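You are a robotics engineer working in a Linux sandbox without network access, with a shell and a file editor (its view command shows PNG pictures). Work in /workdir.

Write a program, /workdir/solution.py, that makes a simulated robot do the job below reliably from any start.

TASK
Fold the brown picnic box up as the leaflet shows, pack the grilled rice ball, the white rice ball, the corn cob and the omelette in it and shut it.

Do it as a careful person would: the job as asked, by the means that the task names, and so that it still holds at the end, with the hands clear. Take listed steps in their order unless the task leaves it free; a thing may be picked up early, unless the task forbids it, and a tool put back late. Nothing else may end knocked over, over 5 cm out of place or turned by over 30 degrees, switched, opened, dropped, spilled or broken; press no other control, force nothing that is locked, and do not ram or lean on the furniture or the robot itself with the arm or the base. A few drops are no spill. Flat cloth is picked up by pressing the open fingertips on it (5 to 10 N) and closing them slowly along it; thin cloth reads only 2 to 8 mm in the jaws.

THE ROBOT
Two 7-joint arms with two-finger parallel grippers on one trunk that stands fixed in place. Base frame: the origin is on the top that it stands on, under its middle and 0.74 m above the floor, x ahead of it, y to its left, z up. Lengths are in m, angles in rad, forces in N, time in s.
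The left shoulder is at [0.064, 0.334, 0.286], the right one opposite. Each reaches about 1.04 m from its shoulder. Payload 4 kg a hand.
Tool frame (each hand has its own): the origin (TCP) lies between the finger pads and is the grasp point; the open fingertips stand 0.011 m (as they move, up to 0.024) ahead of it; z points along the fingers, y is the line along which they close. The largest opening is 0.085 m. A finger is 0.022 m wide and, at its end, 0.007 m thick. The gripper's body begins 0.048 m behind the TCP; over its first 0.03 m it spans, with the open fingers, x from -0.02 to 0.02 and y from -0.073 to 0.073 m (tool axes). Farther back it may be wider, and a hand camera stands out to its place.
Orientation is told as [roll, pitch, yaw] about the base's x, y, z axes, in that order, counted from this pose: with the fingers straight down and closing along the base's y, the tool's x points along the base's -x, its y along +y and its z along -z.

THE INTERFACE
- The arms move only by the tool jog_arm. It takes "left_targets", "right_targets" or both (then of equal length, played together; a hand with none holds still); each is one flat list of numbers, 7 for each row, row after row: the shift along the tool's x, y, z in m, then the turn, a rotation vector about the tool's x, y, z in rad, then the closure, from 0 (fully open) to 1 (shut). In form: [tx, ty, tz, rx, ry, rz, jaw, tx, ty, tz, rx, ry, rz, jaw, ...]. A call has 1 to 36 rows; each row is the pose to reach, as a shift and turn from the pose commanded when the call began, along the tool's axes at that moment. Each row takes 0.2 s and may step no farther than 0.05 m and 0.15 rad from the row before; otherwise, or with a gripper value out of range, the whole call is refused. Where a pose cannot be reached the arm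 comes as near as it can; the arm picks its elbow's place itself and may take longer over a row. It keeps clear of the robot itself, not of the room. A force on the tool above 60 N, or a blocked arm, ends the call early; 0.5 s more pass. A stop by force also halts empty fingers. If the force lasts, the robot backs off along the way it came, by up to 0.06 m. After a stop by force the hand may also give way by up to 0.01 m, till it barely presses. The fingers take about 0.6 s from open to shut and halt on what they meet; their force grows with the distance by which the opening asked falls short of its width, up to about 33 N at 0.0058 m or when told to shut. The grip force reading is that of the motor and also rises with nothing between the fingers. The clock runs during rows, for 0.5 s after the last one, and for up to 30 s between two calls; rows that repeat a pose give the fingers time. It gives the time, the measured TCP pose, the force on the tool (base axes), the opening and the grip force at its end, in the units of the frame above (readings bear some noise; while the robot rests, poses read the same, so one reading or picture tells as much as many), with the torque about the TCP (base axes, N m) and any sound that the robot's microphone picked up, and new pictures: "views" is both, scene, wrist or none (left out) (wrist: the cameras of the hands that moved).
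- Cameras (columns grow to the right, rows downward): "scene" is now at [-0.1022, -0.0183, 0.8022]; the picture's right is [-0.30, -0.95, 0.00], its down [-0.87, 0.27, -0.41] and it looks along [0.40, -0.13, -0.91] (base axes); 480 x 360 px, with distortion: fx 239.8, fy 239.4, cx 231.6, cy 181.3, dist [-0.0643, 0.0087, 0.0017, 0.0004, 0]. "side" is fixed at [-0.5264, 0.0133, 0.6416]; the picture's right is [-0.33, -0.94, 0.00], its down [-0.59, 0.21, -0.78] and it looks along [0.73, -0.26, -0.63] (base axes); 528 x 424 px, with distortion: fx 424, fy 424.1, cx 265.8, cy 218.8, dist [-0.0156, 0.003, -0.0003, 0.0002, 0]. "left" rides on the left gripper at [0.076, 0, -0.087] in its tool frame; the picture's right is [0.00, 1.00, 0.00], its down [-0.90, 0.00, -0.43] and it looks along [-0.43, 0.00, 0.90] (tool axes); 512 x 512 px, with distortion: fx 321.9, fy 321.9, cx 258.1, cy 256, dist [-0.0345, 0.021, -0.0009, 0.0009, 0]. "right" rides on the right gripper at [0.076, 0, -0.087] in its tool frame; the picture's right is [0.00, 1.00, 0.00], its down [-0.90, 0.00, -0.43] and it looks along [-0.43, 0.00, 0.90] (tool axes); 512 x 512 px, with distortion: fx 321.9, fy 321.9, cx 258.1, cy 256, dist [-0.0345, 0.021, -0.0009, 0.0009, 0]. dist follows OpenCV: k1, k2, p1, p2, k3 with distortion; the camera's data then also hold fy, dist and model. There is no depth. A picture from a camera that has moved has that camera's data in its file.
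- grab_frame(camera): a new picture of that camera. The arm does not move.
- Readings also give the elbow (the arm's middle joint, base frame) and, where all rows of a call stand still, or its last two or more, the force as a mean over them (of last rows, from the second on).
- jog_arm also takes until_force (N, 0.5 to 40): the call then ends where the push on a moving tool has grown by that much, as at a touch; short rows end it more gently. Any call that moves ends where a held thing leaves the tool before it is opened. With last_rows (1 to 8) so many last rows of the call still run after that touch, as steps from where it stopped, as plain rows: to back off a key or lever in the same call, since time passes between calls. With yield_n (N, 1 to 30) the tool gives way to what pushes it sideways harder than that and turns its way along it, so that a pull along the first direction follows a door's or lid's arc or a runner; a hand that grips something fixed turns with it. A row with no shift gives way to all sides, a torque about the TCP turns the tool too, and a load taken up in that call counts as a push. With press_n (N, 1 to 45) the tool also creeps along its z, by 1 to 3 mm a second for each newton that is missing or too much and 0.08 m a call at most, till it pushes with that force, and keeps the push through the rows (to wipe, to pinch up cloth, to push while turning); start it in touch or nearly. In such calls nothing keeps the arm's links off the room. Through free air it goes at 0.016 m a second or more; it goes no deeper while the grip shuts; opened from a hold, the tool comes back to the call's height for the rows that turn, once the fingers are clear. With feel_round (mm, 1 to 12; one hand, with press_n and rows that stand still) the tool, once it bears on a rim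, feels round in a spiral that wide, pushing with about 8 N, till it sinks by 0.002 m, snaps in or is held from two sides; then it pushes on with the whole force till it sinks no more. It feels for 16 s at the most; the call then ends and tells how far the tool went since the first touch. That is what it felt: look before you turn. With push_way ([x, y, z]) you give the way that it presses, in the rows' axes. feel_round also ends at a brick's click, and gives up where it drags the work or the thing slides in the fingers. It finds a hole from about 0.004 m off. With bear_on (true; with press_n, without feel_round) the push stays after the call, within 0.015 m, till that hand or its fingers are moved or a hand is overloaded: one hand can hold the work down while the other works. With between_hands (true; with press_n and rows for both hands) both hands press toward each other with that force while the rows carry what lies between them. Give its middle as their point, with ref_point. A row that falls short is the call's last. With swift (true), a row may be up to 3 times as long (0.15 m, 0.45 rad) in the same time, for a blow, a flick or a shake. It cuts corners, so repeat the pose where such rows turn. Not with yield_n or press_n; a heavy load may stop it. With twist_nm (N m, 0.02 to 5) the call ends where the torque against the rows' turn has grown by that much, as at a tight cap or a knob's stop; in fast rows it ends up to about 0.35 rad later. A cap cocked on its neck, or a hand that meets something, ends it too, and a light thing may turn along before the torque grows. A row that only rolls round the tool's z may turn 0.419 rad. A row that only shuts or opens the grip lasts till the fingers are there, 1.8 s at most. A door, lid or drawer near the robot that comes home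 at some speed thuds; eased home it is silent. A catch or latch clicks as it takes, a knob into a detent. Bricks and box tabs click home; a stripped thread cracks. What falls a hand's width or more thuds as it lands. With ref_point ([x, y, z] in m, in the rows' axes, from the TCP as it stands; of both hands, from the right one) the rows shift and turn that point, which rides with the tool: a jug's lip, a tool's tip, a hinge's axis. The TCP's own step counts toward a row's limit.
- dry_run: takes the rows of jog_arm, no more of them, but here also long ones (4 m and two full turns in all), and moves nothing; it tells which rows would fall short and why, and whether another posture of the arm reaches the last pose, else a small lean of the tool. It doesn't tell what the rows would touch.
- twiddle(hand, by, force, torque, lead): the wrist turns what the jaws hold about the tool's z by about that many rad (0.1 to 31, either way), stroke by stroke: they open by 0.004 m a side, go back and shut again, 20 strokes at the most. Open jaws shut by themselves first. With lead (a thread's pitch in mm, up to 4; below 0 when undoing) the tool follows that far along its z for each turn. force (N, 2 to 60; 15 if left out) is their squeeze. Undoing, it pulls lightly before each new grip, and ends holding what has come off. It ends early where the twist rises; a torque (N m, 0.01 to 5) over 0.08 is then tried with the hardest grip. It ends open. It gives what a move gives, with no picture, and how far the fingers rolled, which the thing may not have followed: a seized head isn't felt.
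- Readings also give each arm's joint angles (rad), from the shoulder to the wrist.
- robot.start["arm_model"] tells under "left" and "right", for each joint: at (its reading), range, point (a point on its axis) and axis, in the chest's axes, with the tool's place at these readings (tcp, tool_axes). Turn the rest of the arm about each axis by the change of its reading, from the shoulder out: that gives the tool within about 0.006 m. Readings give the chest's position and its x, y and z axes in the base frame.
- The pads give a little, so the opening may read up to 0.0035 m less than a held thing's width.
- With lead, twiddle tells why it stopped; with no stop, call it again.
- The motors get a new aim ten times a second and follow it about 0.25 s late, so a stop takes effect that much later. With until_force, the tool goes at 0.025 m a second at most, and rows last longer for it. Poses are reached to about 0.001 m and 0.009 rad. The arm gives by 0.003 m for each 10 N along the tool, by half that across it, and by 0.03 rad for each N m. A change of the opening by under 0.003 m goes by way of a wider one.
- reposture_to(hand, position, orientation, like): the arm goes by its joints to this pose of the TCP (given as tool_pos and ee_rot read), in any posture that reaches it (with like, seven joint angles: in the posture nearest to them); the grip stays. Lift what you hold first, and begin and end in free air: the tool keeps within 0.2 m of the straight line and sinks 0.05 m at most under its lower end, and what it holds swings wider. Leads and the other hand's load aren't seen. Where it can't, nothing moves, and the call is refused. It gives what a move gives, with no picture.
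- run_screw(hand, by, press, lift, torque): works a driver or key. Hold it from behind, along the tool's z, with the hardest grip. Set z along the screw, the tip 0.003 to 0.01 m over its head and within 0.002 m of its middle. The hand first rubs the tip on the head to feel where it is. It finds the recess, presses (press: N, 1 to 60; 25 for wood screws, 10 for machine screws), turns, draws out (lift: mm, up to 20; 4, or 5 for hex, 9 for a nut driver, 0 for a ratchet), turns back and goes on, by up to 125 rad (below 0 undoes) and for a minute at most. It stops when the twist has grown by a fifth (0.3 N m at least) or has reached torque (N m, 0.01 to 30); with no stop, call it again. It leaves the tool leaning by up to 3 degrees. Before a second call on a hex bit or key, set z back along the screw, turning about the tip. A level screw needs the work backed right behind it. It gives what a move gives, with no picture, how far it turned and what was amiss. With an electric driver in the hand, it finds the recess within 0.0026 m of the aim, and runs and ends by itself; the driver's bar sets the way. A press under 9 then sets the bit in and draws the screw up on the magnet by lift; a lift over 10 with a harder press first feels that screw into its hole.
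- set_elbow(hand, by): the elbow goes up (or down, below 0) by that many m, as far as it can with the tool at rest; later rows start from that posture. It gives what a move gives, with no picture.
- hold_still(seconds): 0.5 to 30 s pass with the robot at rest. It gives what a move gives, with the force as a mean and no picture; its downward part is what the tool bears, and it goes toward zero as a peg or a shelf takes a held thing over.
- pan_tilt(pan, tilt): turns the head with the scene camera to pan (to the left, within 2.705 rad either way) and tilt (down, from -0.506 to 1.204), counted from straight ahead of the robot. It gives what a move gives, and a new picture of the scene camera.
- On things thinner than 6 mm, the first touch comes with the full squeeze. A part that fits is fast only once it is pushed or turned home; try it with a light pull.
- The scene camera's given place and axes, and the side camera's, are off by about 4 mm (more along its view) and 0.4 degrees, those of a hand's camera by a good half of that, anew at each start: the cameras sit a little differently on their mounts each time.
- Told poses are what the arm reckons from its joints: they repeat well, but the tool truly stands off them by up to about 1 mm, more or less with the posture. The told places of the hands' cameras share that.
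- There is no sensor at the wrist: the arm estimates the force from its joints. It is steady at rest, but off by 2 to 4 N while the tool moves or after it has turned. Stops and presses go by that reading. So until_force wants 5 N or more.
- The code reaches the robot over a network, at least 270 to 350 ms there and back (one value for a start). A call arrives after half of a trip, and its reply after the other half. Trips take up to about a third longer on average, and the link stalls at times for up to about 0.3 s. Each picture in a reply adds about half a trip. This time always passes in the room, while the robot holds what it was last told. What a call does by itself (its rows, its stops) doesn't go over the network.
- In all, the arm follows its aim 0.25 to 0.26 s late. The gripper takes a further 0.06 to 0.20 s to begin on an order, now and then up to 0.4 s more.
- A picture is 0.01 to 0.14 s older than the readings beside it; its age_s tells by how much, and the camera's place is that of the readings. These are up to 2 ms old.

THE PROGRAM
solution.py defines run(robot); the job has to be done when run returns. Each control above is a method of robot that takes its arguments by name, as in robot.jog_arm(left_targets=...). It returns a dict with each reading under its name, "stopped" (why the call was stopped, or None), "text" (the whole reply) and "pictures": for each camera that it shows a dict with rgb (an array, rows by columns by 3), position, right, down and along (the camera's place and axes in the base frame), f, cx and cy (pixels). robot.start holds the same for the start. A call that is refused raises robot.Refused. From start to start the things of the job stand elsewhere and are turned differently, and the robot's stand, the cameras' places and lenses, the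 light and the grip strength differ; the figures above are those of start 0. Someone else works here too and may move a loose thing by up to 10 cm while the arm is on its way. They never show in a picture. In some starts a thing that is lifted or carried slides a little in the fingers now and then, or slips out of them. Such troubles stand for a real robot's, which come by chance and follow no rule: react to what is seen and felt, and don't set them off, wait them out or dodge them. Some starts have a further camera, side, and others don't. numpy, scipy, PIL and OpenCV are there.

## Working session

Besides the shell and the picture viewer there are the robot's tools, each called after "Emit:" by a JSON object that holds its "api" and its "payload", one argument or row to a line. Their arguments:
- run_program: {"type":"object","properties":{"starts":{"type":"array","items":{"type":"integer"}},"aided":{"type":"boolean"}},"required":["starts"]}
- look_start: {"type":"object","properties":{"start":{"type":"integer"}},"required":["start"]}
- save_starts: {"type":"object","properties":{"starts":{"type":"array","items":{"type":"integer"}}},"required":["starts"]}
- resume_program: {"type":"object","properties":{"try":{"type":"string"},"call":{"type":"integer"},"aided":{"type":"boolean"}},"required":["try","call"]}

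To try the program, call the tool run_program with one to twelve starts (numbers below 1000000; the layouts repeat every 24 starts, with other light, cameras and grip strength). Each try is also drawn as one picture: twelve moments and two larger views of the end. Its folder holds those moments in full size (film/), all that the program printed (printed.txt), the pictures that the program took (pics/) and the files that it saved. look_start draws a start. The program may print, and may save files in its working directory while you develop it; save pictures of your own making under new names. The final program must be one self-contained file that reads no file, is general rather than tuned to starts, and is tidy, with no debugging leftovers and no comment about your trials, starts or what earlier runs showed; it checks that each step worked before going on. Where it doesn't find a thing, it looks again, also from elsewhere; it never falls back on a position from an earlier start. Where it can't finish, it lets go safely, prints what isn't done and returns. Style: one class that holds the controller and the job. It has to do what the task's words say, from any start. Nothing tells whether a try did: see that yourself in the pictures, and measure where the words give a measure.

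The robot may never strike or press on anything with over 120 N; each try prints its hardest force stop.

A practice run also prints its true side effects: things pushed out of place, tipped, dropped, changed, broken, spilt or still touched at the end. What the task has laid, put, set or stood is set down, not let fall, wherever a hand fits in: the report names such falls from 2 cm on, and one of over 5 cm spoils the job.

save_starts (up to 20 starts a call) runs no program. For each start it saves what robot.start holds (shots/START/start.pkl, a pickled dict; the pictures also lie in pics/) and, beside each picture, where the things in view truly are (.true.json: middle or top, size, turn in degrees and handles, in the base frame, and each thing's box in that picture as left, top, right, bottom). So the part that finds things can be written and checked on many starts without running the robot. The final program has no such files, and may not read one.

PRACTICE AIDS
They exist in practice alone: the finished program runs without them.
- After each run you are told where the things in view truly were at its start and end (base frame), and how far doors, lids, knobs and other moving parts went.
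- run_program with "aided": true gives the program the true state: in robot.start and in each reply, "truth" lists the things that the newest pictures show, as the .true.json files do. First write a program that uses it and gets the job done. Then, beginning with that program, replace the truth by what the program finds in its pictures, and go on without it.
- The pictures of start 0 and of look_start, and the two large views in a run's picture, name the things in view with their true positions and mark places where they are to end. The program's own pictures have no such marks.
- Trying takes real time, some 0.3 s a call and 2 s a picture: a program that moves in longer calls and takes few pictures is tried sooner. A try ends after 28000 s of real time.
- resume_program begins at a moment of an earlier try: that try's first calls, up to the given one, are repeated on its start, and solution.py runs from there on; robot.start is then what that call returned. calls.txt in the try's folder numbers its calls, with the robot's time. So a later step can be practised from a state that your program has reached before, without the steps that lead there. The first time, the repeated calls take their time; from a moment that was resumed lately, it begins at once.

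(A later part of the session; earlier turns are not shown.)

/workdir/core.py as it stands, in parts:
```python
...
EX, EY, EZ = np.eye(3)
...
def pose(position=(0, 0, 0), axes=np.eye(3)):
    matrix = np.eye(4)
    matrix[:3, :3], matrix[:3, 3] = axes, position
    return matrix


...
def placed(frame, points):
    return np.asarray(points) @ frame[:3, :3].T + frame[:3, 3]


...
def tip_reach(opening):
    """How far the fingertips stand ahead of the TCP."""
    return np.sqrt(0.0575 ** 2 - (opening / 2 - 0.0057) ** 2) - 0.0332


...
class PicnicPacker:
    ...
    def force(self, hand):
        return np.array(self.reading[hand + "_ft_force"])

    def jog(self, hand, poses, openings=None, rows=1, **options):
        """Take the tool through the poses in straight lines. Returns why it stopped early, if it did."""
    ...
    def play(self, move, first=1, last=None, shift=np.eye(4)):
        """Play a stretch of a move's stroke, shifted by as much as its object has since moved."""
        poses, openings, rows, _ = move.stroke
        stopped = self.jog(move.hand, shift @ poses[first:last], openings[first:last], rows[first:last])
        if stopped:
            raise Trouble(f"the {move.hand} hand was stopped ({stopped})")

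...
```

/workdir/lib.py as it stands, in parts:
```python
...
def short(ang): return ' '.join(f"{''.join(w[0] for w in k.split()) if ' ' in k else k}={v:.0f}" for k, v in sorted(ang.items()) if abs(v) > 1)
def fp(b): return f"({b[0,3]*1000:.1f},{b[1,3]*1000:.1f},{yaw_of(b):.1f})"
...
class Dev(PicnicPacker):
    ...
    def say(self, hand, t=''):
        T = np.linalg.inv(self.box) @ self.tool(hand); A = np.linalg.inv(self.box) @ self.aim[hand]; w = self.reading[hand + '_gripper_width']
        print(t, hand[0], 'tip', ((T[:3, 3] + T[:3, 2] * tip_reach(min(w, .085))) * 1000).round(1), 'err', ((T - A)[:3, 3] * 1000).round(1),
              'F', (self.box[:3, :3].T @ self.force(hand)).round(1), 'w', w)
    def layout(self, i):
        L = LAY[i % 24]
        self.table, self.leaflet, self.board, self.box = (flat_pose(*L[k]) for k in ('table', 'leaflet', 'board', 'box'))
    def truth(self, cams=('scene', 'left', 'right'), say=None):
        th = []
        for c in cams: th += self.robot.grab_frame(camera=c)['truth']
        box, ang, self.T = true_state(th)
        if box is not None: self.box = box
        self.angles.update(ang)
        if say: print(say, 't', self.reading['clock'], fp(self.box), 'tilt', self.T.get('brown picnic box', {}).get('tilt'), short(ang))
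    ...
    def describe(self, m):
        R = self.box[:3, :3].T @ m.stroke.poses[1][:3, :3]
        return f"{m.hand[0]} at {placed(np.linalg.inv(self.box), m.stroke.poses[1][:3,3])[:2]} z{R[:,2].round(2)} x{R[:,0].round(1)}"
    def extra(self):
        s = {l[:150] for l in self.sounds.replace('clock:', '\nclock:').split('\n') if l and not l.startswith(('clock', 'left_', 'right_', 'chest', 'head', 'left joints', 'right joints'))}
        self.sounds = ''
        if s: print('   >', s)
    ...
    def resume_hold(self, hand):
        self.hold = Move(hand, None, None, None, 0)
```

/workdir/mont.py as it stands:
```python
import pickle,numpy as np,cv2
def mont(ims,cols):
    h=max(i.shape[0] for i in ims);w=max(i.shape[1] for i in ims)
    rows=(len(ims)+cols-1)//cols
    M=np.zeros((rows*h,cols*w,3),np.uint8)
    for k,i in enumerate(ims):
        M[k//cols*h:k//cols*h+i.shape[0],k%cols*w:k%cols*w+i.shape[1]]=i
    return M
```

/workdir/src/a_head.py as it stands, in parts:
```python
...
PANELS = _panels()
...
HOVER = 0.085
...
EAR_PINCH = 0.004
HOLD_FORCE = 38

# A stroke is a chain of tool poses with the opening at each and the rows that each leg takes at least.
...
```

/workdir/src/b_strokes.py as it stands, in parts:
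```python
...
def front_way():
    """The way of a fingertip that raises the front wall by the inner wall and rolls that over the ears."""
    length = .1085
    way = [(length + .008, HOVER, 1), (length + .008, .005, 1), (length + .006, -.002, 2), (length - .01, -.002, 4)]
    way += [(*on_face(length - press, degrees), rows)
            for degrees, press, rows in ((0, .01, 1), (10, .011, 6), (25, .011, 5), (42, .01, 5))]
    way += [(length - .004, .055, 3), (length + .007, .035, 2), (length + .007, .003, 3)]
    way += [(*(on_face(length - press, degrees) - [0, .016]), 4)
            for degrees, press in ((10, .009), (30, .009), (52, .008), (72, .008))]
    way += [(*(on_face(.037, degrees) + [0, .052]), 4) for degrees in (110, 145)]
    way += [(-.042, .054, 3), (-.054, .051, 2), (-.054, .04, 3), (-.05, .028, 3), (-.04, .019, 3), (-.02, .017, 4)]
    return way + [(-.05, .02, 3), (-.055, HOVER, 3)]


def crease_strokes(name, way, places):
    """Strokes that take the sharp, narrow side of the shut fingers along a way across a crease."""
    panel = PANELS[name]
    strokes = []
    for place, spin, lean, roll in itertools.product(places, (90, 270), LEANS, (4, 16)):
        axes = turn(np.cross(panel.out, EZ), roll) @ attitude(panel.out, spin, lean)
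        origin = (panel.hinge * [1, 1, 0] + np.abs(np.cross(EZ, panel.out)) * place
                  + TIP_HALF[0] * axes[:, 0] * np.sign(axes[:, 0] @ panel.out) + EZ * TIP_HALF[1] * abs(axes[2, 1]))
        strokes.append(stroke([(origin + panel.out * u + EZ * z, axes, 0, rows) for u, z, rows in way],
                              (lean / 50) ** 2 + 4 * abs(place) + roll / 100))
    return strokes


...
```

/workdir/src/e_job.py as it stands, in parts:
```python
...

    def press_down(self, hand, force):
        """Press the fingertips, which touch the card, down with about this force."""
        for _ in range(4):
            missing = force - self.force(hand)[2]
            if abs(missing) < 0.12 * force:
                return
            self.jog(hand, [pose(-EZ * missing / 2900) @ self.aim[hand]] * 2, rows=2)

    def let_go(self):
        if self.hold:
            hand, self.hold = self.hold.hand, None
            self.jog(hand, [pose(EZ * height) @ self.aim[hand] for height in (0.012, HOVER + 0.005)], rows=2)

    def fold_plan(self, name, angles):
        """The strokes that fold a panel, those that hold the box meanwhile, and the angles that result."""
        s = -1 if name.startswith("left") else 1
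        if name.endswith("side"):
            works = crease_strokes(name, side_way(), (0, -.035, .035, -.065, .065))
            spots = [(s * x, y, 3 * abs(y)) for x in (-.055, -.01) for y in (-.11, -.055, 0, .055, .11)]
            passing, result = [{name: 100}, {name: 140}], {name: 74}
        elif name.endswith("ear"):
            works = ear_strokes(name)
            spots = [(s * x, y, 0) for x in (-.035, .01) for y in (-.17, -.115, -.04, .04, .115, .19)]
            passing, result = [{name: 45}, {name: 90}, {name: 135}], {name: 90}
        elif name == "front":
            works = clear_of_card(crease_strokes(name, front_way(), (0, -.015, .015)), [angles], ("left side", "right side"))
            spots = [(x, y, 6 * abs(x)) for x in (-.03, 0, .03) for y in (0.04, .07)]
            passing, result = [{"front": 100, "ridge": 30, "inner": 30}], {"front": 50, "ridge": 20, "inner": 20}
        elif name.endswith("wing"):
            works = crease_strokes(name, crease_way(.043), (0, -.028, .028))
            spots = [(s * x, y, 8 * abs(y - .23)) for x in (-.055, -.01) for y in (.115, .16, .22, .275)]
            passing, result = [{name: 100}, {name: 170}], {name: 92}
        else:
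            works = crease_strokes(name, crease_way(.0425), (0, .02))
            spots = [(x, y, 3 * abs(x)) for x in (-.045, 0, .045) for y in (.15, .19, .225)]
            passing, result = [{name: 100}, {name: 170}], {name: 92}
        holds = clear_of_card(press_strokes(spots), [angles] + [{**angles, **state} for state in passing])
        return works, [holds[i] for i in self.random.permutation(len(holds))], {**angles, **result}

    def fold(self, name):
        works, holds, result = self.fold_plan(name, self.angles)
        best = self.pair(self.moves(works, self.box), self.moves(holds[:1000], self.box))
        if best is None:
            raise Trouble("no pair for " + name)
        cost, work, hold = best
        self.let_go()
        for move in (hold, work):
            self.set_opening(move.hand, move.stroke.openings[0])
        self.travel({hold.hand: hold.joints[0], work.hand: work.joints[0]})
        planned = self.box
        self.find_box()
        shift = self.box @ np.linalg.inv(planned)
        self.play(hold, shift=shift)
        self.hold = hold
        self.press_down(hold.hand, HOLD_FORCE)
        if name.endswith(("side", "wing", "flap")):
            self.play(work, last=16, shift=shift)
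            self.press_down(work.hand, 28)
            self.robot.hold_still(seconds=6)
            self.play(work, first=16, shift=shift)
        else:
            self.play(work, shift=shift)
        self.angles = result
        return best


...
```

```bash
cd /workdir; tail -16 runs/028_start5/calls.txt | cut -c1-200; ls runs/028_start5/pics | tail -30 | tr '\n' ' '; cat sh.py
```

```text
205 357.4 s grab_frame
206 359.2 s jog_arm
207 359.6 s grab_frame
208 360.1 s grab_frame
209 360.6 s grab_frame
210 362.2 s jog_arm
211 362.6 s grab_frame
212 363.1 s grab_frame
213 363.6 s grab_frame
214 365.3 s jog_arm
215 365.6 s grab_frame
216 366.2 s grab_frame
217 366.7 s grab_frame
218 367.2 s grab_frame
219 367.8 s grab_frame
220 368.3 s grab_frame
235_scene.json 235_scene.png 236_right.json 236_right.png 237_left.json 237_left.png 239_scene.json 239_scene.png 240_right.json 240_right.png 241_left.json 241_left.png 243_scene.json 243_scene.png 244_right.json 244_right.png 245_left.json 245_left.png 247_scene.json 247_scene.png 248_right.json 248_right.png 249_left.json 249_left.png 250_scene.json 250_scene.png 251_left.json 251_left.png 252_right.json 252_right.png import sys,glob
from mont import *
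# sh.py run pattern cols scale [start end]
fs=sorted(glob.glob(f'runs/{sys.argv[1]}*/{sys.argv[2]}.png'))
if len(sys.argv)>5: fs=eval('fs['+sys.argv[5]+']')
sc=float(sys.argv[4]);ims=[]
for f in fs:
    i=cv2.resize(cv2.imread(f),None,fx=sc,fy=sc,interpolation=cv2.INTER_AREA if sc<1 else cv2.INTER_CUBIC);cv2.putText(i,f.split('/')[-1][:-4],(3,14),0,.5,(0,0,255),1);ims.append(i)
cv2.imwrite('v/a.png',mont(ims,int(sys.argv[3])))
```

```bash
cd /workdir; python3 sh.py 028 'pics/*' 3 1 '-12:-6'; sed -n '98,125p' runs/028_start5/calls.txt
```

```text
98 235.9 s jog_arm
99 236.3 s grab_frame
100 236.8 s grab_frame
101 237.3 s grab_frame
102 237.9 s grab_frame
103 238.4 s grab_frame
104 238.9 s grab_frame
105 241.3 s jog_arm
106 242.5 s jog_arm
107 245.3 s reposture_to
108 247.2 s reposture_to
109 249.1 s reposture_to
110 251.1 s reposture_to
111 253.4 s reposture_to
112 255.8 s reposture_to
113 258.1 s reposture_to
114 268.1 s jog_arm
115 269.5 s jog_arm
116 269.9 s grab_frame
117 270.5 s grab_frame
118 271.0 s grab_frame
119 272.9 s jog_arm
120 275.7 s reposture_to
121 278.9 s reposture_to
122 281.3 s reposture_to
123 283.6 s reposture_to
124 285.2 s reposture_to
125 287.0 s reposture_to
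```

View /workdir/v/a.png

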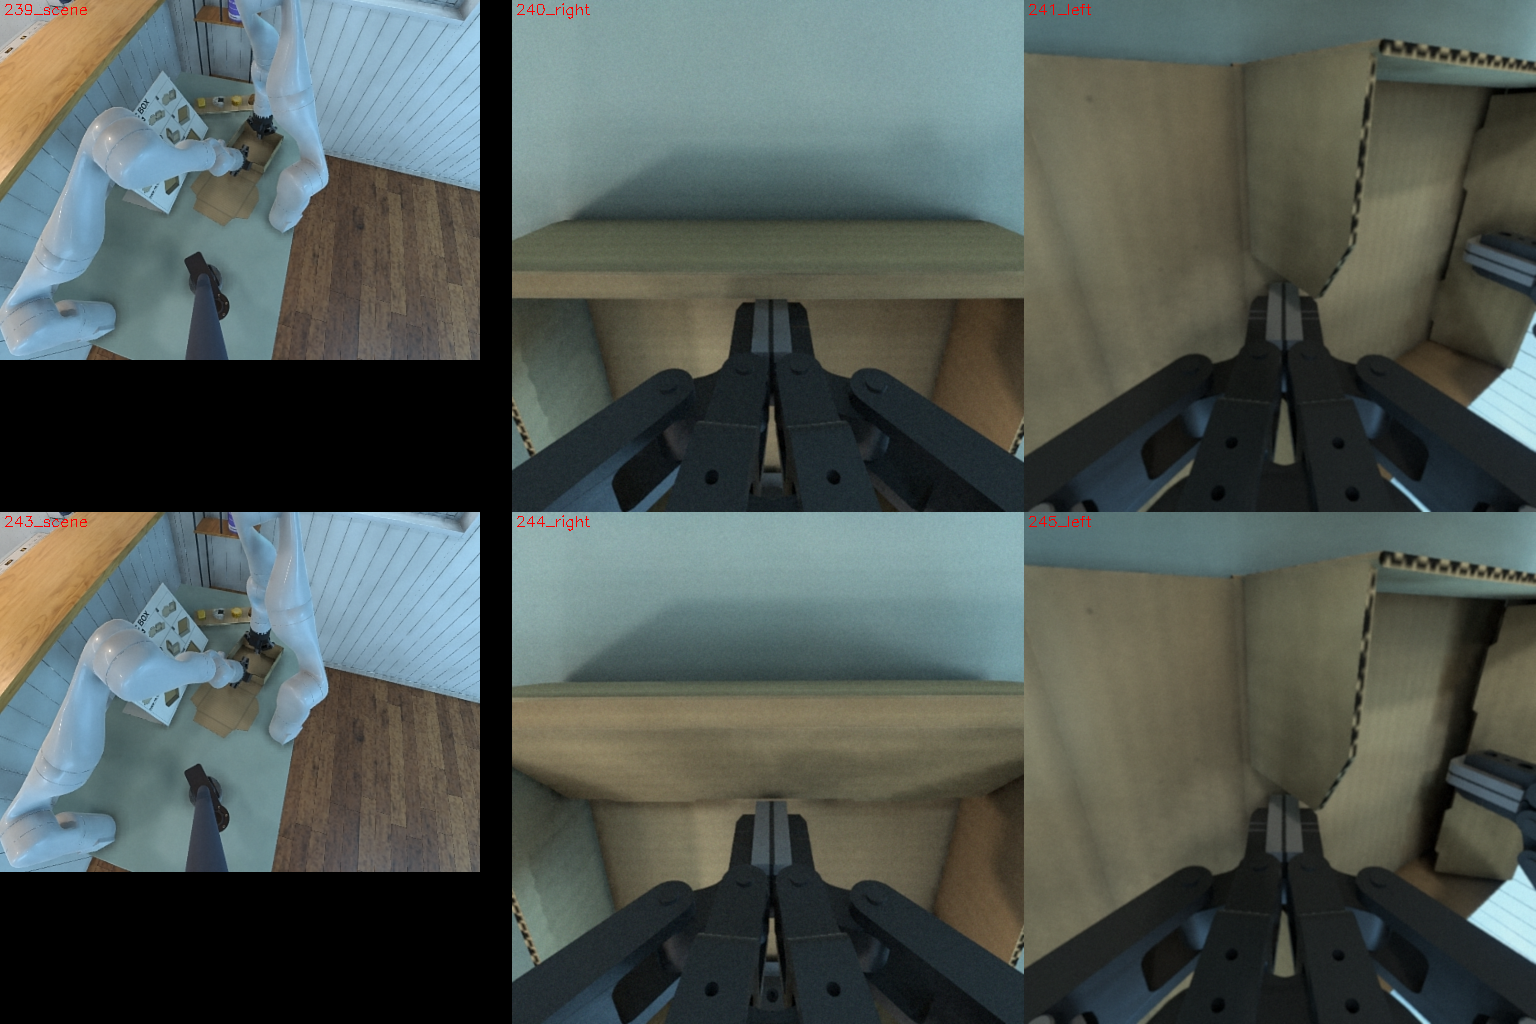

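```bash
cd /workdir; cat > e8.py <<'E'


def run(robot):
    d = Dev(robot); d.layout(5)
    d.truth(say='start'); d.resume_hold('left')
    out = -d.box[:3,1]
    for k in range(9):
        s = d.jog('right',[pose(out*.004)@d.aim['right']],rows=2)
        d.truth(('scene','left'),say=str(k)); d.say('right'); d.extra()
        if s or d.angles['inner']>86: break
    d.jog('right',[pose(-out*.04)@d.aim['right']],rows=4); d.truth(say='off'); d.extra()
E
./mk e8.py
```

```text
(no output)
```

Emit:
{"api": "resume_program", "payload": {
  "try": "028_start5",
  "call": 209,
  "aided": true
}}

```text
start 5: the program ran to its end; ended at 387 s after 34 calls; force stops 0; side effects: picnic is still touched; picnic inner is still touched; picture: runs/029_start5/film.png
truly, at the start (base frame, m): brown picnic box middle [0.32, -0.366, 0.002], turned 67.0 degrees; grilled rice ball middle [0.591, -0.538, 0.025], turned 5.0 degrees; brown picnic box inside top [0.318, -0.365, 0.003], turned 67.0 degrees; white rice ball middle [0.662, -0.392, 0.025], turned -33.0 degrees; corn cob middle [0.626, -0.469, 0.026], turned -25.0 degrees; omelette middle [0.693, -0.322, 0.023], turned -19.0 degrees; leaflet middle [0.484, -0.069, 0.133], turned -47.0 degrees; brown picnic box inner wall middle [0.476, -0.431, 0.002], turned to -0.0 degrees (shut 90.0, open 0.0); brown picnic box wall top middle [0.45, -0.42, 0.002], turned to -0.0 degrees (shut 90.0, open 0.0); brown picnic box left front ear middle [0.38, -0.513, 0.002], turned to -0.0 degrees (shut 90.0, open 0.0); brown picnic box front wall middle [0.423, -0.409, 0.002], turned to -0.0 degrees (shut 90.0, open 0.0); pale serving board middle [0.642, -0.433, 0.006], turned -25.0 degrees; brown picnic box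 left side middle [0.276, -0.469, 0.002], turned to 0.0 degrees (shut 90.0, open 0.0); brown picnic box right front ear middle [0.467, -0.306, 0.002], turned to -0.0 degrees (shut 90.0, open 0.0); brown picnic box right side middle [0.363, -0.262, 0.002], turned to 0.0 degrees (shut 90.0, open 0.0); brown picnic box left back ear middle [0.173, -0.426, 0.002], turned to 0.0 degrees (shut 90.0, open 0.0)
truly, at the end (base frame, m): brown picnic box middle [0.368, -0.408, 0.001], turned 30.0 degrees; grilled rice ball middle [0.591, -0.538, 0.025], turned 5.0 degrees; brown picnic box inside top [0.367, -0.406, 0.003], turned 30.0 degrees; white rice ball middle [0.662, -0.392, 0.025], turned -33.0 degrees; corn cob middle [0.626, -0.469, 0.026], turned -25.0 degrees; omelette middle [0.693, -0.322, 0.023], turned -19.0 degrees; brown picnic box inner wall middle [0.404, -0.469, 0.031], turned to 73.9 degrees (shut 90.0, open 0.0); brown picnic box back wall middle [0.312, -0.311, 0.002], turned to 0.3 degrees (shut 90.0, open 0.0); brown picnic box wall top middle [0.411, -0.481, 0.053], turned to 82.7 degrees (shut 90.0, open 0.0); brown picnic box front wall middle [0.412, -0.483, 0.027], turned to 88.1 degrees (shut 90.0, open 0.0); brown picnic box right back ear middle [0.376, -0.307, 0.027], turned to 89.9 degrees (shut 90.0, open 0.0); brown picnic box left back ear middle [0.277, -0.365, 0.026], turned to 90.2 degrees (shut 90.0, open 0.0); brown picnic box right front ear middle [0.459, -0.451, 0.027], turned to 89.5 degrees (shut 90.0, open 0.0); brown picnic box left front ear middle [0.361, -0.508, 0.026], turned to 89.6 degrees (shut 90.0, open 0.0); brown picnic box right side middle [0.443, -0.364, 0.027], turned to 90.2 degrees (shut 90.0, open 0.0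); brown picnic box left side middle [0.294, -0.451, 0.027], turned to 91.4 degrees (shut 90.0, open 0.0)
truly, parts that move: brown picnic box inner wall turns from 90 (shut) to 0 (open) degrees: -0 at the start, -0 to 83.2 on the way, 73.9 at the end; brown picnic box wall top turns from 90 (shut) to 0 (open) degrees: -0 at the start, -0 to 98.5 on the way, 82.7 at the end; brown picnic box left front ear turns from 90 (shut) to 0 (open) degrees: -0 at the start, -0 to 90.2 on the way, 89.6 at the end; brown picnic box front wall turns from 90 (shut) to 0 (open) degrees: -0 at the start, -0.2 to 90.5 on the way, 88.1 at the end; brown picnic box left side turns from 90 (shut) to 0 (open) degrees: 0 at the start, 0 to 91.8 on the way, 91.4 at the end; brown picnic box right front ear turns from 90 (shut) to 0 (open) degrees: -0 at the start, -0 to 90.1 on the way, 89.5 at the end; brown picnic box right side turns from 90 (shut) to 0 (open) degrees: 0 at the start, 0 to 90.6 on the way, 90.2 at the end; brown picnic box left back ear turns from 90 (shut) to 0 (open) degrees: 0 at the start, 0 to 90.4 on the way, 90.2 at the end
start t 360.6 (363.6,-400.0,30.0) tilt 0 front=89 inner=64 lbe=90 lfe=90 ls=91 ridge=96 rbe=90 rfe=90 rs=90
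0 t 363.6 (364.1,-401.0,30.0) tilt 0 front=89 inner=64 lbe=90 lfe=90 ls=91 ridge=96 rbe=90 rfe=90 rs=90
 r tip [  0.8 -56.5  19.6] err [0.2 2.6 0.1] F [ 4.8 19.7 12.6] w 0.0
1 t 365.9 (364.8,-402.1,30.0) tilt 0 front=89 inner=65 lbe=90 lfe=90 ls=91 ridge=95 rbe=90 rfe=90 rs=90
 r tip [  0.6 -57.1  19.5] err [0.3 4.6 0. ] F [ 4.6 22.9 13.8] w 0.0
2 t 368.2 (365.8,-404.1,30.0) tilt 0 front=89 inner=66 lbe=90 lfe=90 ls=91 ridge=94 rbe=90 rfe=90 rs=90
 r tip [  0.7 -56.8  19.8] err [0.2 6.6 0.3] F [ 5.  25.1 15.1] w 0.0
3 t 370.5 (366.7,-405.2,30.1) tilt 0 front=89 inner=68 lbe=90 lfe=90 ls=91 ridge=93 rbe=90 rfe=90 rs=90
 r tip [  0.4 -57.2  20. ] err [0.2 8.7 0.5] F [ 4.  28.4 15.7] w 0.0
4 t 372.8 (366.9,-405.9,30.1) tilt 0 front=89 inner=69 lbe=90 lfe=90 ls=91 ridge=92 rbe=90 rfe=90 rs=90
 r tip [  0.7 -57.2  19.9] err [ 0.3 11.7  0.4] F [ 5.9 27.5 14.8] w 0.0
5 t 375.1 (367.2,-406.7,30.2) tilt 0 front=89 inner=73 lbe=90 lfe=90 ls=91 ridge=90 rbe=90 rfe=90 rs=90
 r tip [  0.6 -58.   19.8] err [ 0.3 14.   0.3] F [ 6.9 27.2 15.7] w 0.0
6 t 377.4 (367.8,-407.3,30.0) tilt 0 front=89 inner=77 lbe=90 lfe=90 ls=91 ridge=87 rbe=90 rfe=90 rs=90
 r tip [  0.5 -58.8  20.1] err [ 0.2 16.1  0.6] F [ 5.5 27.9 15.8] w 0.0
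7 t 379.8 (368.2,-408.0,30.1) tilt 0 front=89 inner=80 lbe=90 lfe=90 ls=91 ridge=85 rbe=90 rfe=90 rs=90
 r tip [  0.5 -59.3  20.3] err [ 0.3 18.6  0.8] F [ 5.2 28.  15.4] w 0.0
8 t 382.1 (368.4,-408.8,30.1) tilt 0 front=89 inner=83 lbe=90 lfe=90 ls=91 ridge=83 rbe=90 rfe=90 rs=90
 r tip [  0.6 -59.9  20.5] err [ 0.2 21.   1. ] F [ 6.  27.5 15.9] w 0.0
off t 384.9 (368.1,-407.7,30.2) tilt 0 front=88 inner=74 lbe=90 lfe=90 ls=91 ridge=83 rbe=90 rfe=90 rs=90
```

```bash
cd /workdir; cat > e8.py <<'E'


def run(robot):
    d = Dev(robot); d.layout(5)
    d.truth(); d.resume_hold('left')
    out = -d.box[:3,1]
    def rep(t):
        d.truth(('scene','left')); d.say('right', f"{t} {fp(d.box)} "+short({k:d.angles[k] for k in ('front','ridge','inner')})); d.extra()
    for k in range(9):
        s = d.jog('right',[pose(out*.004+EZ*(.004 if k<2 else .001))@d.aim['right']],rows=2)
        rep(k)
        if s or sum(d.angles[k] for k in ('front','ridge','inner'))>268: break
    d.jog('right',[pose(-out*.05)@d.aim['right']],rows=4); rep('off')
E
./mk e8.py
```

```text
(no output)
```

Emit:
{"api": "resume_program", "payload": {
  "try": "028_start5",
  "call": 209,
  "aided": true
}}

```text
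start 5: the program ran to its end; ended at 379 s after 24 calls; force stops 1, the hardest at 60 N; side effects: picnic is still touched; picnic back is still touched; picture: runs/030_start5/film.png
truly, at the start (base frame, m): brown picnic box middle [0.32, -0.366, 0.002], turned 67.0 degrees; grilled rice ball middle [0.591, -0.538, 0.025], turned 5.0 degrees; brown picnic box inside top [0.318, -0.365, 0.003], turned 67.0 degrees; white rice ball middle [0.662, -0.392, 0.025], turned -33.0 degrees; corn cob middle [0.626, -0.469, 0.026], turned -25.0 degrees; omelette middle [0.693, -0.322, 0.023], turned -19.0 degrees; leaflet middle [0.484, -0.069, 0.133], turned -47.0 degrees; brown picnic box inner wall middle [0.476, -0.431, 0.002], turned to -0.0 degrees (shut 90.0, open 0.0); brown picnic box wall top middle [0.45, -0.42, 0.002], turned to -0.0 degrees (shut 90.0, open 0.0); brown picnic box left front ear middle [0.38, -0.513, 0.002], turned to -0.0 degrees (shut 90.0, open 0.0); brown picnic box front wall middle [0.423, -0.409, 0.002], turned to -0.0 degrees (shut 90.0, open 0.0); pale serving board middle [0.642, -0.433, 0.006], turned -25.0 degrees; brown picnic box left side middle [0.276, -0.469, 0.002], turned to 0.0 degrees (shut 90.0, open 0.0); brown picnic box right front ear middle [0.467, -0.306, 0.002], turned to -0.0 degrees (shut 90.0, open 0.0); brown picnic box right side middle [0.363, -0.262, 0.002], turned to 0.0 degrees (shut 90.0, open 0.0); brown picnic box left back ear middle [0.173, -0.426, 0.002], turned to 0.0 degrees (shut 90.0, open 0.0)
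truly, at the end (base frame, m): brown picnic box middle [0.373, -0.417, 0.002], turned 30.0 degrees; grilled rice ball middle [0.591, -0.538, 0.025], turned 5.0 degrees; brown picnic box inside top [0.372, -0.415, 0.003], turned 30.0 degrees; white rice ball middle [0.662, -0.392, 0.025], turned -33.0 degrees; corn cob middle [0.626, -0.469, 0.026], turned -25.0 degrees; omelette middle [0.693, -0.322, 0.023], turned -19.0 degrees; brown picnic box back wall middle [0.317, -0.32, 0.002], turned to 0.0 degrees (shut 90.0, open 0.0); brown picnic box right back ear middle [0.381, -0.316, 0.027], turned to 89.7 degrees (shut 90.0, open 0.0); brown picnic box left back ear middle [0.282, -0.374, 0.026], turned to 90.0 degrees (shut 90.0, open 0.0); brown picnic box left side middle [0.299, -0.46, 0.027], turned to 91.4 degrees (shut 90.0, open 0.0); brown picnic box right side middle [0.448, -0.373, 0.027], turned to 90.2 degrees (shut 90.0, open 0.0); brown picnic box inner wall middle [0.421, -0.498, 0.062], turned to 38.4 degrees (shut 90.0, open 0.0); brown picnic box left front ear middle [0.366, -0.517, 0.026], turned to 89.5 degrees (shut 90.0, open 0.0); brown picnic box right front ear middle [0.464, -0.46, 0.027], turned to 89.1 degrees (shut 90.0, open 0.0); brown picnic box front wall middle [0.425, -0.505, 0.022], turned to 52.1 degrees (shut 90.0, open 0.0); brown picnic box wall top middle [0.432, -0.518, 0.045], turned to 57.0 degrees (shut 90.0, open 0.0)
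truly, parts that move: brown picnic box inner wall turns from 90 (shut) to 0 (open) degrees: -0 at the start, -0 to 67.5 on the way, 38.4 at the end; brown picnic box wall top turns from 90 (shut) to 0 (open) degrees: -0 at the start, -0 to 96.3 on the way, 57 at the end; brown picnic box left front ear turns from 90 (shut) to 0 (open) degrees: -0 at the start, -0 to 89.5 on the way, 89.5 at the end; brown picnic box front wall turns from 90 (shut) to 0 (open) degrees: -0 at the start, -0 to 88.8 on the way, 52.1 at the end; brown picnic box left side turns from 90 (shut) to 0 (open) degrees: 0 at the start, 0 to 91.4 on the way, 91.4 at the end; brown picnic box right front ear turns from 90 (shut) to 0 (open) degrees: -0 at the start, -0 to 89.5 on the way, 89.1 at the end; brown picnic box right side turns from 90 (shut) to 0 (open) degrees: 0 at the start, 0 to 90.2 on the way, 90.2 at the end; brown picnic box left back ear turns from 90 (shut) to 0 (open) degrees: 0 at the start, 0 to 90.2 on the way, 90 at the end
0 (364.2,-401.9,30.1) front=89 inner=64 ridge=96 r tip [  0.5 -56.7  20.6] err [-0.3  1.6 -2.9] F [ 5.3 16.7  3.6] w 0.0
1 (364.9,-403.1,30.0) front=89 inner=66 ridge=95 r tip [  0.2 -58.3  24. ] err [-0.7  2.6 -3.5] F [ 3.9 18.1  2.5] w 0.0
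2 (365.5,-404.1,30.0) front=89 inner=66 ridge=94 r tip [  0.1 -59.3  25.6] err [-0.7  4.3 -2.9] F [ 5.3 19.4  5.2] w 0.0
3 (366.3,-405.2,30.0) front=89 inner=67 ridge=94 r tip [  0.1 -59.5  25.6] err [-0.6  6.6 -3.9] F [ 5.4 24.   4.7] w 0.0
4 (367.4,-407.2,30.0) front=89 inner=68 ridge=93 r tip [  0.1 -59.9  27.2] err [-0.5  7.9 -3.3] F [ 5.  23.2  4.8] w 0.0
5 (373.1,-416.7,30.3) front=88 inner=57 ridge=88 r tip [ -0.5 -52.3  30.4] err [0. 0. 0.] F [ 5.1 -0.1  3.8] w 0.0
   > {'stops so far: 1, the hardest at 60 N', 'stopped in row 2 (left hand): the force on the tool passed its limit at 60 N (the readings are from after the stop); the commanded pose is now the mea'}
off (373.0,-416.7,30.2) front=52 inner=38 ridge=57 r tip [ 0.3 -3.6 29.9] err [ 0.4 -1.2 -0.5] F [ 4.2 -1.6  0.9] w 0.0
   > {'stops so far: 1, the hardest at 60 N'}
```

```bash
cd /workdir
python3 - <<'E'
import re
p='src/e_job.py'; s=open(p).read()
s=s.replace('''    def press_down(self, hand, force):
        """Press the fingertips, which touch the card, down with about this force."""
        for _ in range(4):
            missing = force - self.force(hand)[2]
            if abs(missing) < 0.12 * force:
                return
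            self.jog(hand, [pose(-EZ * missing / 2900) @ self.aim[hand]] * 2, rows=2)
''','''    def press_down(self, hand, force):
        """Press the fingertips, which touch the card, down with about this force."""
        for _ in range(4):
            missing = force - self.force(hand)[2]
            if abs(missing) < 0.12 * force:
                return
            self.jog(hand, [pose(-EZ * missing / 2900) @ self.aim[hand]] * 2, rows=2)

    def bear_on(self, hand, push, unloaded):
        """Make the fingertips, which touch the card, push on it with about this force vector."""
        axes = self.aim[hand][:3, :3]
        for _ in range(4):
            missing = push + self.force(hand) - unloaded
            if np.linalg.norm(missing) < 4:
                return
            self.jog(hand, [pose(axes @ (ARM_GIVE * (missing @ axes))) @ self.aim[hand]] * 2, rows=2)
            print('  bear', (self.box[:3,:3].T@(self.force(hand)-unloaded)).round(1))
''')
s=s.replace('''        self.play(hold, shift=shift)
        self.hold = hold
        self.press_down(hold.hand, HOLD_FORCE)
''','''        unloaded = self.force(hold.hand)
        self.play(hold, shift=shift)
        self.hold = hold
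        self.bear_on(hold.hand, -EZ * HOLD_FORCE, unloaded)
''')
s=s.replace('crease_strokes(name, front_way(), (0, -.015, .015))','crease_strokes(name, front_way(), (0, -.015, .015), (16,))')
open(p,'w').write(s)
p='src/b_strokes.py'; s=open(p).read()
s=s.replace('def crease_strokes(name, way, places):','def crease_strokes(name, way, places, rolls=(4, 16)):').replace('LEANS, (4, 16))','LEANS, rolls)')
s=s.replace('''(-.04, .019, 3), (-.02, .017, 4)]
    return way + [(-.05, .02, 3), (-.055, HOVER, 3)]''','''(-.048, .008, 3)]
    return way''')
open(p,'w').write(s)
p='src/a_head.py'; s=open(p).read()
s=s.replace('HOLD_FORCE = 38','HOLD_FORCE = 38\nARM_GIVE = np.array([0.0007, 0.0007, 0.00033])')
open(p,'w').write(s)
E
cat > e8.py <<'E'


def run(robot):
    d = Dev(robot); d.layout(5)
    d.angles.update({n: 90 for n in PANELS if n.endswith(('ear','side'))})
    d.truth(); d.stepwise=15
    cost, work, hold = d.fold('front'); print(d.describe(work),d.describe(hold))
    out = -d.box[:3,1]; h=work.hand
    def rep(t):
        d.truth(('scene',hold.hand)); d.say(h, f"{t} {fp(d.box)} "+short({k:d.angles[k] for k in ('front','ridge','inner')})+str((d.box[:3,:3].T@d.force(hold.hand)).round())); d.extra()
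    for k in range(11):
        s = d.jog(h,[pose(out*.005)@d.aim[h]],rows=2)
        rep(k)
        if s or sum(d.angles[k] for k in ('front','ridge','inner'))>268: break
    d.jog(h,[pose(-out*.05)@d.aim[h]],rows=4); rep('off')
E
./mk e8.py
```

```text
(no output)
```

Emit:
{"api": "resume_program", "payload": {
  "try": "028_start5",
  "call": 118,
  "aided": true
}}

```text
start 5: the program ran to its end; ended at 352 s after 73 calls; force stops 0; side effects: picnic is still touched; picture: runs/031_start5/film.png
truly, at the start (base frame, m): brown picnic box middle [0.32, -0.366, 0.002], turned 67.0 degrees; grilled rice ball middle [0.591, -0.538, 0.025], turned 5.0 degrees; brown picnic box inside top [0.318, -0.365, 0.003], turned 67.0 degrees; white rice ball middle [0.662, -0.392, 0.025], turned -33.0 degrees; corn cob middle [0.626, -0.469, 0.026], turned -25.0 degrees; omelette middle [0.693, -0.322, 0.023], turned -19.0 degrees; leaflet middle [0.484, -0.069, 0.133], turned -47.0 degrees; brown picnic box inner wall middle [0.476, -0.431, 0.002], turned to -0.0 degrees (shut 90.0, open 0.0); brown picnic box wall top middle [0.45, -0.42, 0.002], turned to -0.0 degrees (shut 90.0, open 0.0); brown picnic box left front ear middle [0.38, -0.513, 0.002], turned to -0.0 degrees (shut 90.0, open 0.0); brown picnic box front wall middle [0.423, -0.409, 0.002], turned to -0.0 degrees (shut 90.0, open 0.0); pale serving board middle [0.642, -0.433, 0.006], turned -25.0 degrees; brown picnic box left side middle [0.276, -0.469, 0.002], turned to 0.0 degrees (shut 90.0, open 0.0); brown picnic box right front ear middle [0.467, -0.306, 0.002], turned to -0.0 degrees (shut 90.0, open 0.0); brown picnic box right side middle [0.363, -0.262, 0.002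], turned to 0.0 degrees (shut 90.0, open 0.0); brown picnic box left back ear middle [0.173, -0.426, 0.002], turned to 0.0 degrees (shut 90.0, open 0.0)
truly, at the end (base frame, m): brown picnic box middle [0.362, -0.397, 0.001], turned 29.0 degrees; grilled rice ball middle [0.591, -0.538, 0.025], turned 5.0 degrees; brown picnic box inside top [0.362, -0.395, 0.003], turned 29.0 degrees; white rice ball middle [0.662, -0.392, 0.025], turned -33.0 degrees; corn cob middle [0.626, -0.469, 0.026], turned -25.0 degrees; omelette middle [0.693, -0.322, 0.023], turned -19.0 degrees; brown picnic box back wall middle [0.307, -0.299, 0.002], turned to 0.4 degrees (shut 90.0, open 0.0); brown picnic box inner wall middle [0.402, -0.466, 0.029], turned to 99.2 degrees (shut 90.0, open 0.0); brown picnic box right back ear middle [0.372, -0.296, 0.027], turned to 89.9 degrees (shut 90.0, open 0.0); brown picnic box left back ear middle [0.272, -0.352, 0.026], turned to 90.2 degrees (shut 90.0, open 0.0); brown picnic box wall top middle [0.403, -0.469, 0.053], turned to 79.8 degrees (shut 90.0, open 0.0); brown picnic box front wall middle [0.405, -0.472, 0.027], turned to 89.5 degrees (shut 90.0, open 0.0); brown picnic box right front ear middle [0.453, -0.441, 0.027], turned to 89.6 degrees (shut 90.0, open 0.0); brown picnic box right side middle [0.438, -0.354, 0.027], turned to 90.1 degrees (shut 90.0, open 0.0); brown picnic box left front ear middle [0.354, -0.497, 0.026], turned to 89.6 degrees (shut 90.0, open 0.0); brown picnic box left side middle [0.288, -0.439, 0.027], turned to 91.4 degrees (shut 90.0, open 0.0)
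truly, parts that move: brown picnic box inner wall turns from 90 (shut) to 0 (open) degrees: -0 at the start, -0.7 to 109 on the way, 99.2 at the end; brown picnic box wall top turns from 90 (shut) to 0 (open) degrees: -0 at the start, -0 to 97.7 on the way, 79.8 at the end; brown picnic box left front ear turns from 90 (shut) to 0 (open) degrees: -0 at the start, -0 to 90.2 on the way, 89.6 at the end; brown picnic box front wall turns from 90 (shut) to 0 (open) degrees: -0 at the start, -0.2 to 90.5 on the way, 89.5 at the end; brown picnic box left side turns from 90 (shut) to 0 (open) degrees: 0 at the start, 0 to 91.8 on the way, 91.4 at the end; brown picnic box right front ear turns from 90 (shut) to 0 (open) degrees: -0 at the start, -0 to 90.2 on the way, 89.6 at the end; brown picnic box right side turns from 90 (shut) to 0 (open) degrees: 0 at the start, 0 to 90.6 on the way, 90.1 at the end; brown picnic box left back ear turns from 90 (shut) to 0 (open) degrees: 0 at the start, 0 to 90.4 on the way, 90.2 at the end
  bear [-0.2  0.2 24.1]
  bear [ 1.7  2.  31.9]
  bear [ 0.6  0.3 35.5]
15 [ -0. -87.  94.] F [ 5. -1.  3.] w 0.0 (358.9,-389.2,30.0) front=78 inner=7 ridge=35
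16 [ -0. -69.  81.] F [ 4. -5.  5.] w 0.0 (359.0,-389.2,30.0) front=90 inner=9 ridge=42
17 [  0. -56.  60.] F [ 5. -3.  8.] w 0.0 (358.9,-389.2,30.0) inner=19 ridge=70
18 [  0. -44.  56.] F [ 4. -3.  6.] w 0.0 (359.0,-389.3,30.0) inner=22 ridge=73
19 [ -0. -43.  45.] F [5. 2. 6.] w 0.0 (359.0,-389.2,30.0) ridge=83
20 [  0. -47.  34.] F [ 5.  1. 10.] w 0.0 (359.0,-389.4,30.0) inner=28 ridge=98
21 [  0. -48.  13.] F [5. 2. 6.] w 0.0 (359.1,-389.6,30.0) inner=54
r at [ 0.005 -0.207] z[-0.24 -0.27 -0.93] x[-0.  -1.   0.3] l at [0.    0.088] z[-0.   -0.74 -0.67] x[-0.  -0.7  0.7]
0 (359.0,-389.8,30.1) front=89 inner=60 ridge=97[ 7.  0. 35.] r tip [ -0.3 -51.8  11.8] err [-0.2  2.3 -0.2] F [5.7 2.6 2.6] w 0.0
1 (359.1,-390.1,30.0) front=89 inner=62 ridge=97[ 6. -1. 35.] r tip [ -0.3 -54.1  11.3] err [-0.4  4.7 -0.7] F [6.6 9.7 3.6] w 0.0
2 (359.2,-391.0,29.9) front=89 inner=63 ridge=96[ 6. -3. 35.] r tip [ -0.2 -54.4  11.4] err [-0.7  8.2 -0.5] F [ 5.6 15.7  4.4] w 0.0
3 (359.9,-392.9,29.8) front=89 inner=65 ridge=95[ 7. -6. 33.] r tip [ -0.3 -54.9  12.4] err [-1.3 10.7  0.5] F [ 5.  20.5  6.8] w 0.0
4 (361.0,-394.6,29.7) front=89 inner=67 ridge=94[  6. -11.  32.] r tip [ -0.4 -55.7  13.4] err [-1.5 12.9  1.5] F [ 4.9 26.6  9.8] w 0.0
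5 (362.0,-396.3,29.5) front=89 inner=80 ridge=85[  5. -15.  29.] r tip [ -0.4 -56.4  13.6] err [-1.7 15.   1.7] F [ 4.6 29.5 10.4] w 0.0
6 (362.5,-397.2,29.5) front=89 inner=92 ridge=77[  4. -17.  30.] r tip [ -0.5 -61.3  14.4] err [-1.7 14.2  2.5] F [ 5.7 28.1 12.2] w 0.0
7 (362.7,-397.6,29.4) front=90 inner=109 ridge=70[  4. -17.  30.] r tip [ -0.5 -65.   14.5] err [-2.  14.9  2.6] F [ 4.2 28.3 12.1] w 0.0
off (362.6,-396.7,29.3) front=90 inner=99 ridge=80[  5. -14.  29.] r tip [  0.2 -31.4  12.5] err [-0.6  0.2  0.5] F [ 6.2 -1.1  2.2] w 0.0
```

```bash
cd /workdir
tail -2 runs/031_start5/calls.txt
cat > e8.py <<'E'


def run(robot):
    d = Dev(robot); d.layout(5)
    d.truth(); d.resume_hold('left'); h='right'
    def rep(t):
        d.truth(('scene','left')); d.say(h, f"{t} {fp(d.box)} "+short({k:d.angles[k] for k in ('front','ridge','inner')})); d.extra()
    ax=d.aim[h][:3,:3]
    def at(x,y,z): return pose(placed(d.box,np.array([x,y,z]))-ax[:,2]*tip_reach(0),ax)
    d.jog(h,[at(0,-.04,.075),at(0,-.074,.075),at(0,-.074,.058)],rows=3); rep('over')
    for z in (.054,.05,.046):
        d.jog(h,[at(0,-.074,z)],rows=3); rep(z)
    print(d.reading['text'][:1500], [k for k in d.reading])
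    d.jog(h,[at(0,-.074,.1)],rows=3); rep('off')
    for name in ['right wing','left wing','flap']:
        cost, work, hold = d.fold(name)
        print(d.describe(work),d.describe(hold)); d.truth(say='  ->'); d.extra()
E
./mk e8.py
```

```text
190 350.7 s grab_frame
191 351.2 s grab_frame
```

Emit:
{"api": "resume_program", "payload": {
  "try": "031_start5",
  "call": 191,
  "aided": true
}}

```text
start 5: the program ran to its end; ended at 521 s after 74 calls; force stops 0; side effects: picnic lid is still touched; picture: runs/032_start5/film.png
truly, at the start (base frame, m): brown picnic box middle [0.32, -0.366, 0.002], turned 67.0 degrees; grilled rice ball middle [0.591, -0.538, 0.025], turned 5.0 degrees; brown picnic box inside top [0.318, -0.365, 0.003], turned 67.0 degrees; white rice ball middle [0.662, -0.392, 0.025], turned -33.0 degrees; corn cob middle [0.626, -0.469, 0.026], turned -25.0 degrees; omelette middle [0.693, -0.322, 0.023], turned -19.0 degrees; leaflet middle [0.484, -0.069, 0.133], turned -47.0 degrees; brown picnic box inner wall middle [0.476, -0.431, 0.002], turned to -0.0 degrees (shut 90.0, open 0.0); brown picnic box wall top middle [0.45, -0.42, 0.002], turned to -0.0 degrees (shut 90.0, open 0.0); brown picnic box left front ear middle [0.38, -0.513, 0.002], turned to -0.0 degrees (shut 90.0, open 0.0); brown picnic box front wall middle [0.423, -0.409, 0.002], turned to -0.0 degrees (shut 90.0, open 0.0); pale serving board middle [0.642, -0.433, 0.006], turned -25.0 degrees; brown picnic box left side middle [0.276, -0.469, 0.002], turned to 0.0 degrees (shut 90.0, open 0.0); brown picnic box right front ear middle [0.467, -0.306, 0.002], turned to -0.0 degrees (shut 90.0, open 0.0); brown picnic box right side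 middle [0.363, -0.262, 0.002], turned to 0.0 degrees (shut 90.0, open 0.0); brown picnic box left back ear middle [0.173, -0.426, 0.002], turned to 0.0 degrees (shut 90.0, open 0.0)
truly, at the end (base frame, m): brown picnic box middle [0.351, -0.392, 0.002], turned 27.0 degrees; grilled rice ball middle [0.591, -0.538, 0.025], turned 5.0 degrees; brown picnic box inside top [0.35, -0.391, 0.003], turned 27.0 degrees; white rice ball middle [0.662, -0.392, 0.025], turned -33.0 degrees; corn cob middle [0.626, -0.469, 0.026], turned -25.0 degrees; omelette middle [0.693, -0.322, 0.023], turned -19.0 degrees; brown picnic box back wall middle [0.3, -0.292, 0.001], turned to -0.2 degrees (shut 90.0, open 0.0); brown picnic box lid middle [0.252, -0.197, 0.001], turned to 0.3 degrees (shut 90.0, open 0.0); brown picnic box right back ear middle [0.365, -0.292, 0.027], turned to 89.7 degrees (shut 90.0, open 0.0); brown picnic box left back ear middle [0.262, -0.344, 0.026], turned to 90.0 degrees (shut 90.0, open 0.0); brown picnic box lid flap middle [0.217, -0.128, 0.022], turned to 103.3 degrees (shut 90.0, open 0.0); brown picnic box right lid wing middle [0.319, -0.159, 0.021], turned to 102.8 degrees (shut 90.0, open 0.0); brown picnic box left lid wing middle [0.181, -0.229, 0.021], turned to 103.2 degrees (shut 90.0, open 0.0); brown picnic box right side middle [0.428, -0.353, 0.027], turned to 90.1 degrees (shut 90.0, open 0.0); brown picnic box left side middle [0.274, -0.431, 0.027], turned to 91.3 degrees (shut 90.0, open 0.0); brown picnic box inner wall middle [0.387, -0.463, 0.027], turned to 89.1 degrees (shut 90.0, open 0.0)
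truly, parts that move: brown picnic box inner wall turns from 90 (shut) to 0 (open) degrees: -0 at the start, -0.7 to 109 on the way, 89.1 at the end; brown picnic box wall top turns from 90 (shut) to 0 (open) degrees: -0 at the start, -0 to 97.7 on the way, 90.1 at the end; brown picnic box left front ear turns from 90 (shut) to 0 (open) degrees: -0 at the start, -0 to 90.1 on the way, 89.6 at the end; brown picnic box front wall turns from 90 (shut) to 0 (open) degrees: -0 at the start, -0 to 90.5 on the way, 89.4 at the end; brown picnic box left side turns from 90 (shut) to 0 (open) degrees: 0 at the start, 0 to 91.8 on the way, 91.3 at the end; brown picnic box right front ear turns from 90 (shut) to 0 (open) degrees: -0 at the start, -0 to 90.2 on the way, 89.6 at the end; brown picnic box right side turns from 90 (shut) to 0 (open) degrees: 0 at the start, 0 to 90.1 on the way, 90.1 at the end; brown picnic box left back ear turns from 90 (shut) to 0 (open) degrees: 0 at the start, 0 to 90.3 on the way, 90 at the end
F [ 5.  -0.3  2.3] w 0.0
   > {'heard: click, click'}
0.05 (361.6,-395.3,29.4) front=90 inner=99 ridge=80 r tip [  0.5 -74.2  52.9] err [ 0.5 -0.2  2.9] F [4.  1.5 9.1] w 0.0
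0.046 (361.6,-395.3,29.4) front=89 inner=89 ridge=90 r tip [  0.5 -73.8  51.7] err [0.5 0.3 5.6] F [ 3.   2.5 18.8] w 0.0
clock: 363.1
left_tool_pos: [0.3172, -0.3156, 0.026]
left_ee_rot: [-0.005, 0.899, 2.093]
left_ft_force: [10.3, -6.4, 32.3]
left_moment: [-0.5, 0.47, -0.74]
left_gripper_width: 0.0
left_grip_force: 24.9
left_joint angles: [0.86, 1.136, -0.644, 1.792, 2.531, 0.822, -2.283]
left_elbow: [0.3128, 0.046, 0.467]
right_tool_pos: [0.4001, -0.4507, 0.074]
right_ee_rot: [0.244, 0.288, 2.087]
right_ft_force: [1.4, 3.7, 18.8]
right_moment: [0.05, 0.53, -0.14]
right_gripper_width: 0.0
right_grip_force: 24.8
right_joint angles: [0.469, 0.641, 0.703, 2.138, -0.049, 0.515, -0.915]
right_elbow: [0.2912, -0.2211, 0.6211]
right joints allow a turn about the tool's z of: [2.618, -5.061]
chest position: [-0.0005, 0.0001, 0.2856]
chest axes: [[1.0, 0.0, 0.0006], [0.0, 1.0, -0.0006], [-0.0006, 0.0006, 1.0]]
head pan, tilt: [-0.513, 1.08] ['stopped', 'text', 'clock', 'left_tool_pos', 'left_ee_rot', 'left_ft_force', 'left_moment', 'left_gripper_width', 'left_grip_force', 'left_joint angles', 'left_elbow', 'right_tool_pos', 'right_ee_rot', 'right_ft_force', 'right_moment', 'right_gripper_width', 'right_grip_force', 'right_joint angles', 'right_elbow', "right joints allow a turn about the tool's z of", 'chest position', 'chest axes', 'head pan, tilt', 'truth', 'pictures']
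off (361.6,-395.1,29.4) front=90 inner=89 ridge=90 r tip [  0.6 -73.8  99.6] err [ 0.6  0.3 -0.4] F [4.5 1.3 1.5] w 0.0
  bear [ 2.4  2.2 21.9]
  bear [ 1.2 -2.1 29.7]
  bear [ 0.7 -0.3 35.8]
r at [0.142 0.184] z[ 0.06  0.45 -0.89] x[-1.  -0.  -0.1] l at [-0.056  0.218] z[ 0.   -0.31 -0.95] x[-0.   1.  -0.3]
  -> t 421.3 (350.0,-391.7,28.2) tilt 0 lbe=90 ls=91 rbe=90 rs=90 rw=103
  bear [-6.   5.4 35.8]
  bear [-2.5 -2.9 35.6]
  bear [ 0.   2.4 38.1]
l at [-0.146  0.267] z[-0.06 -0.45 -0.89] x[-1.  -0.   0.1] r at [0.013 0.213] z[-0.27  0.15 -0.95] x[ 0.7 -0.7 -0.3]
  -> t 472.9 (349.1,-388.1,26.7) tilt 0 lbe=90 ls=91 lw=103 rbe=90 rs=90 rw=103
  bear [-5.   5.9 33.2]
  bear [-3.7 -3.3 36.7]
  bear [-0.5  3.3 37.1]
l at [-0.005  0.361] z[ 0.24  0.07 -0.97] x[0.  1.  0.1] r at [0.008 0.146] z[-0.27  0.15 -0.95] x[ 0.7 -0.7 -0.3]
  -> t 519.7 (351.0,-392.1,26.9) tilt 0 flap=103 inner=89 lbe=90 ls=91 lw=103 rbe=90 rs=90 rw=103
```

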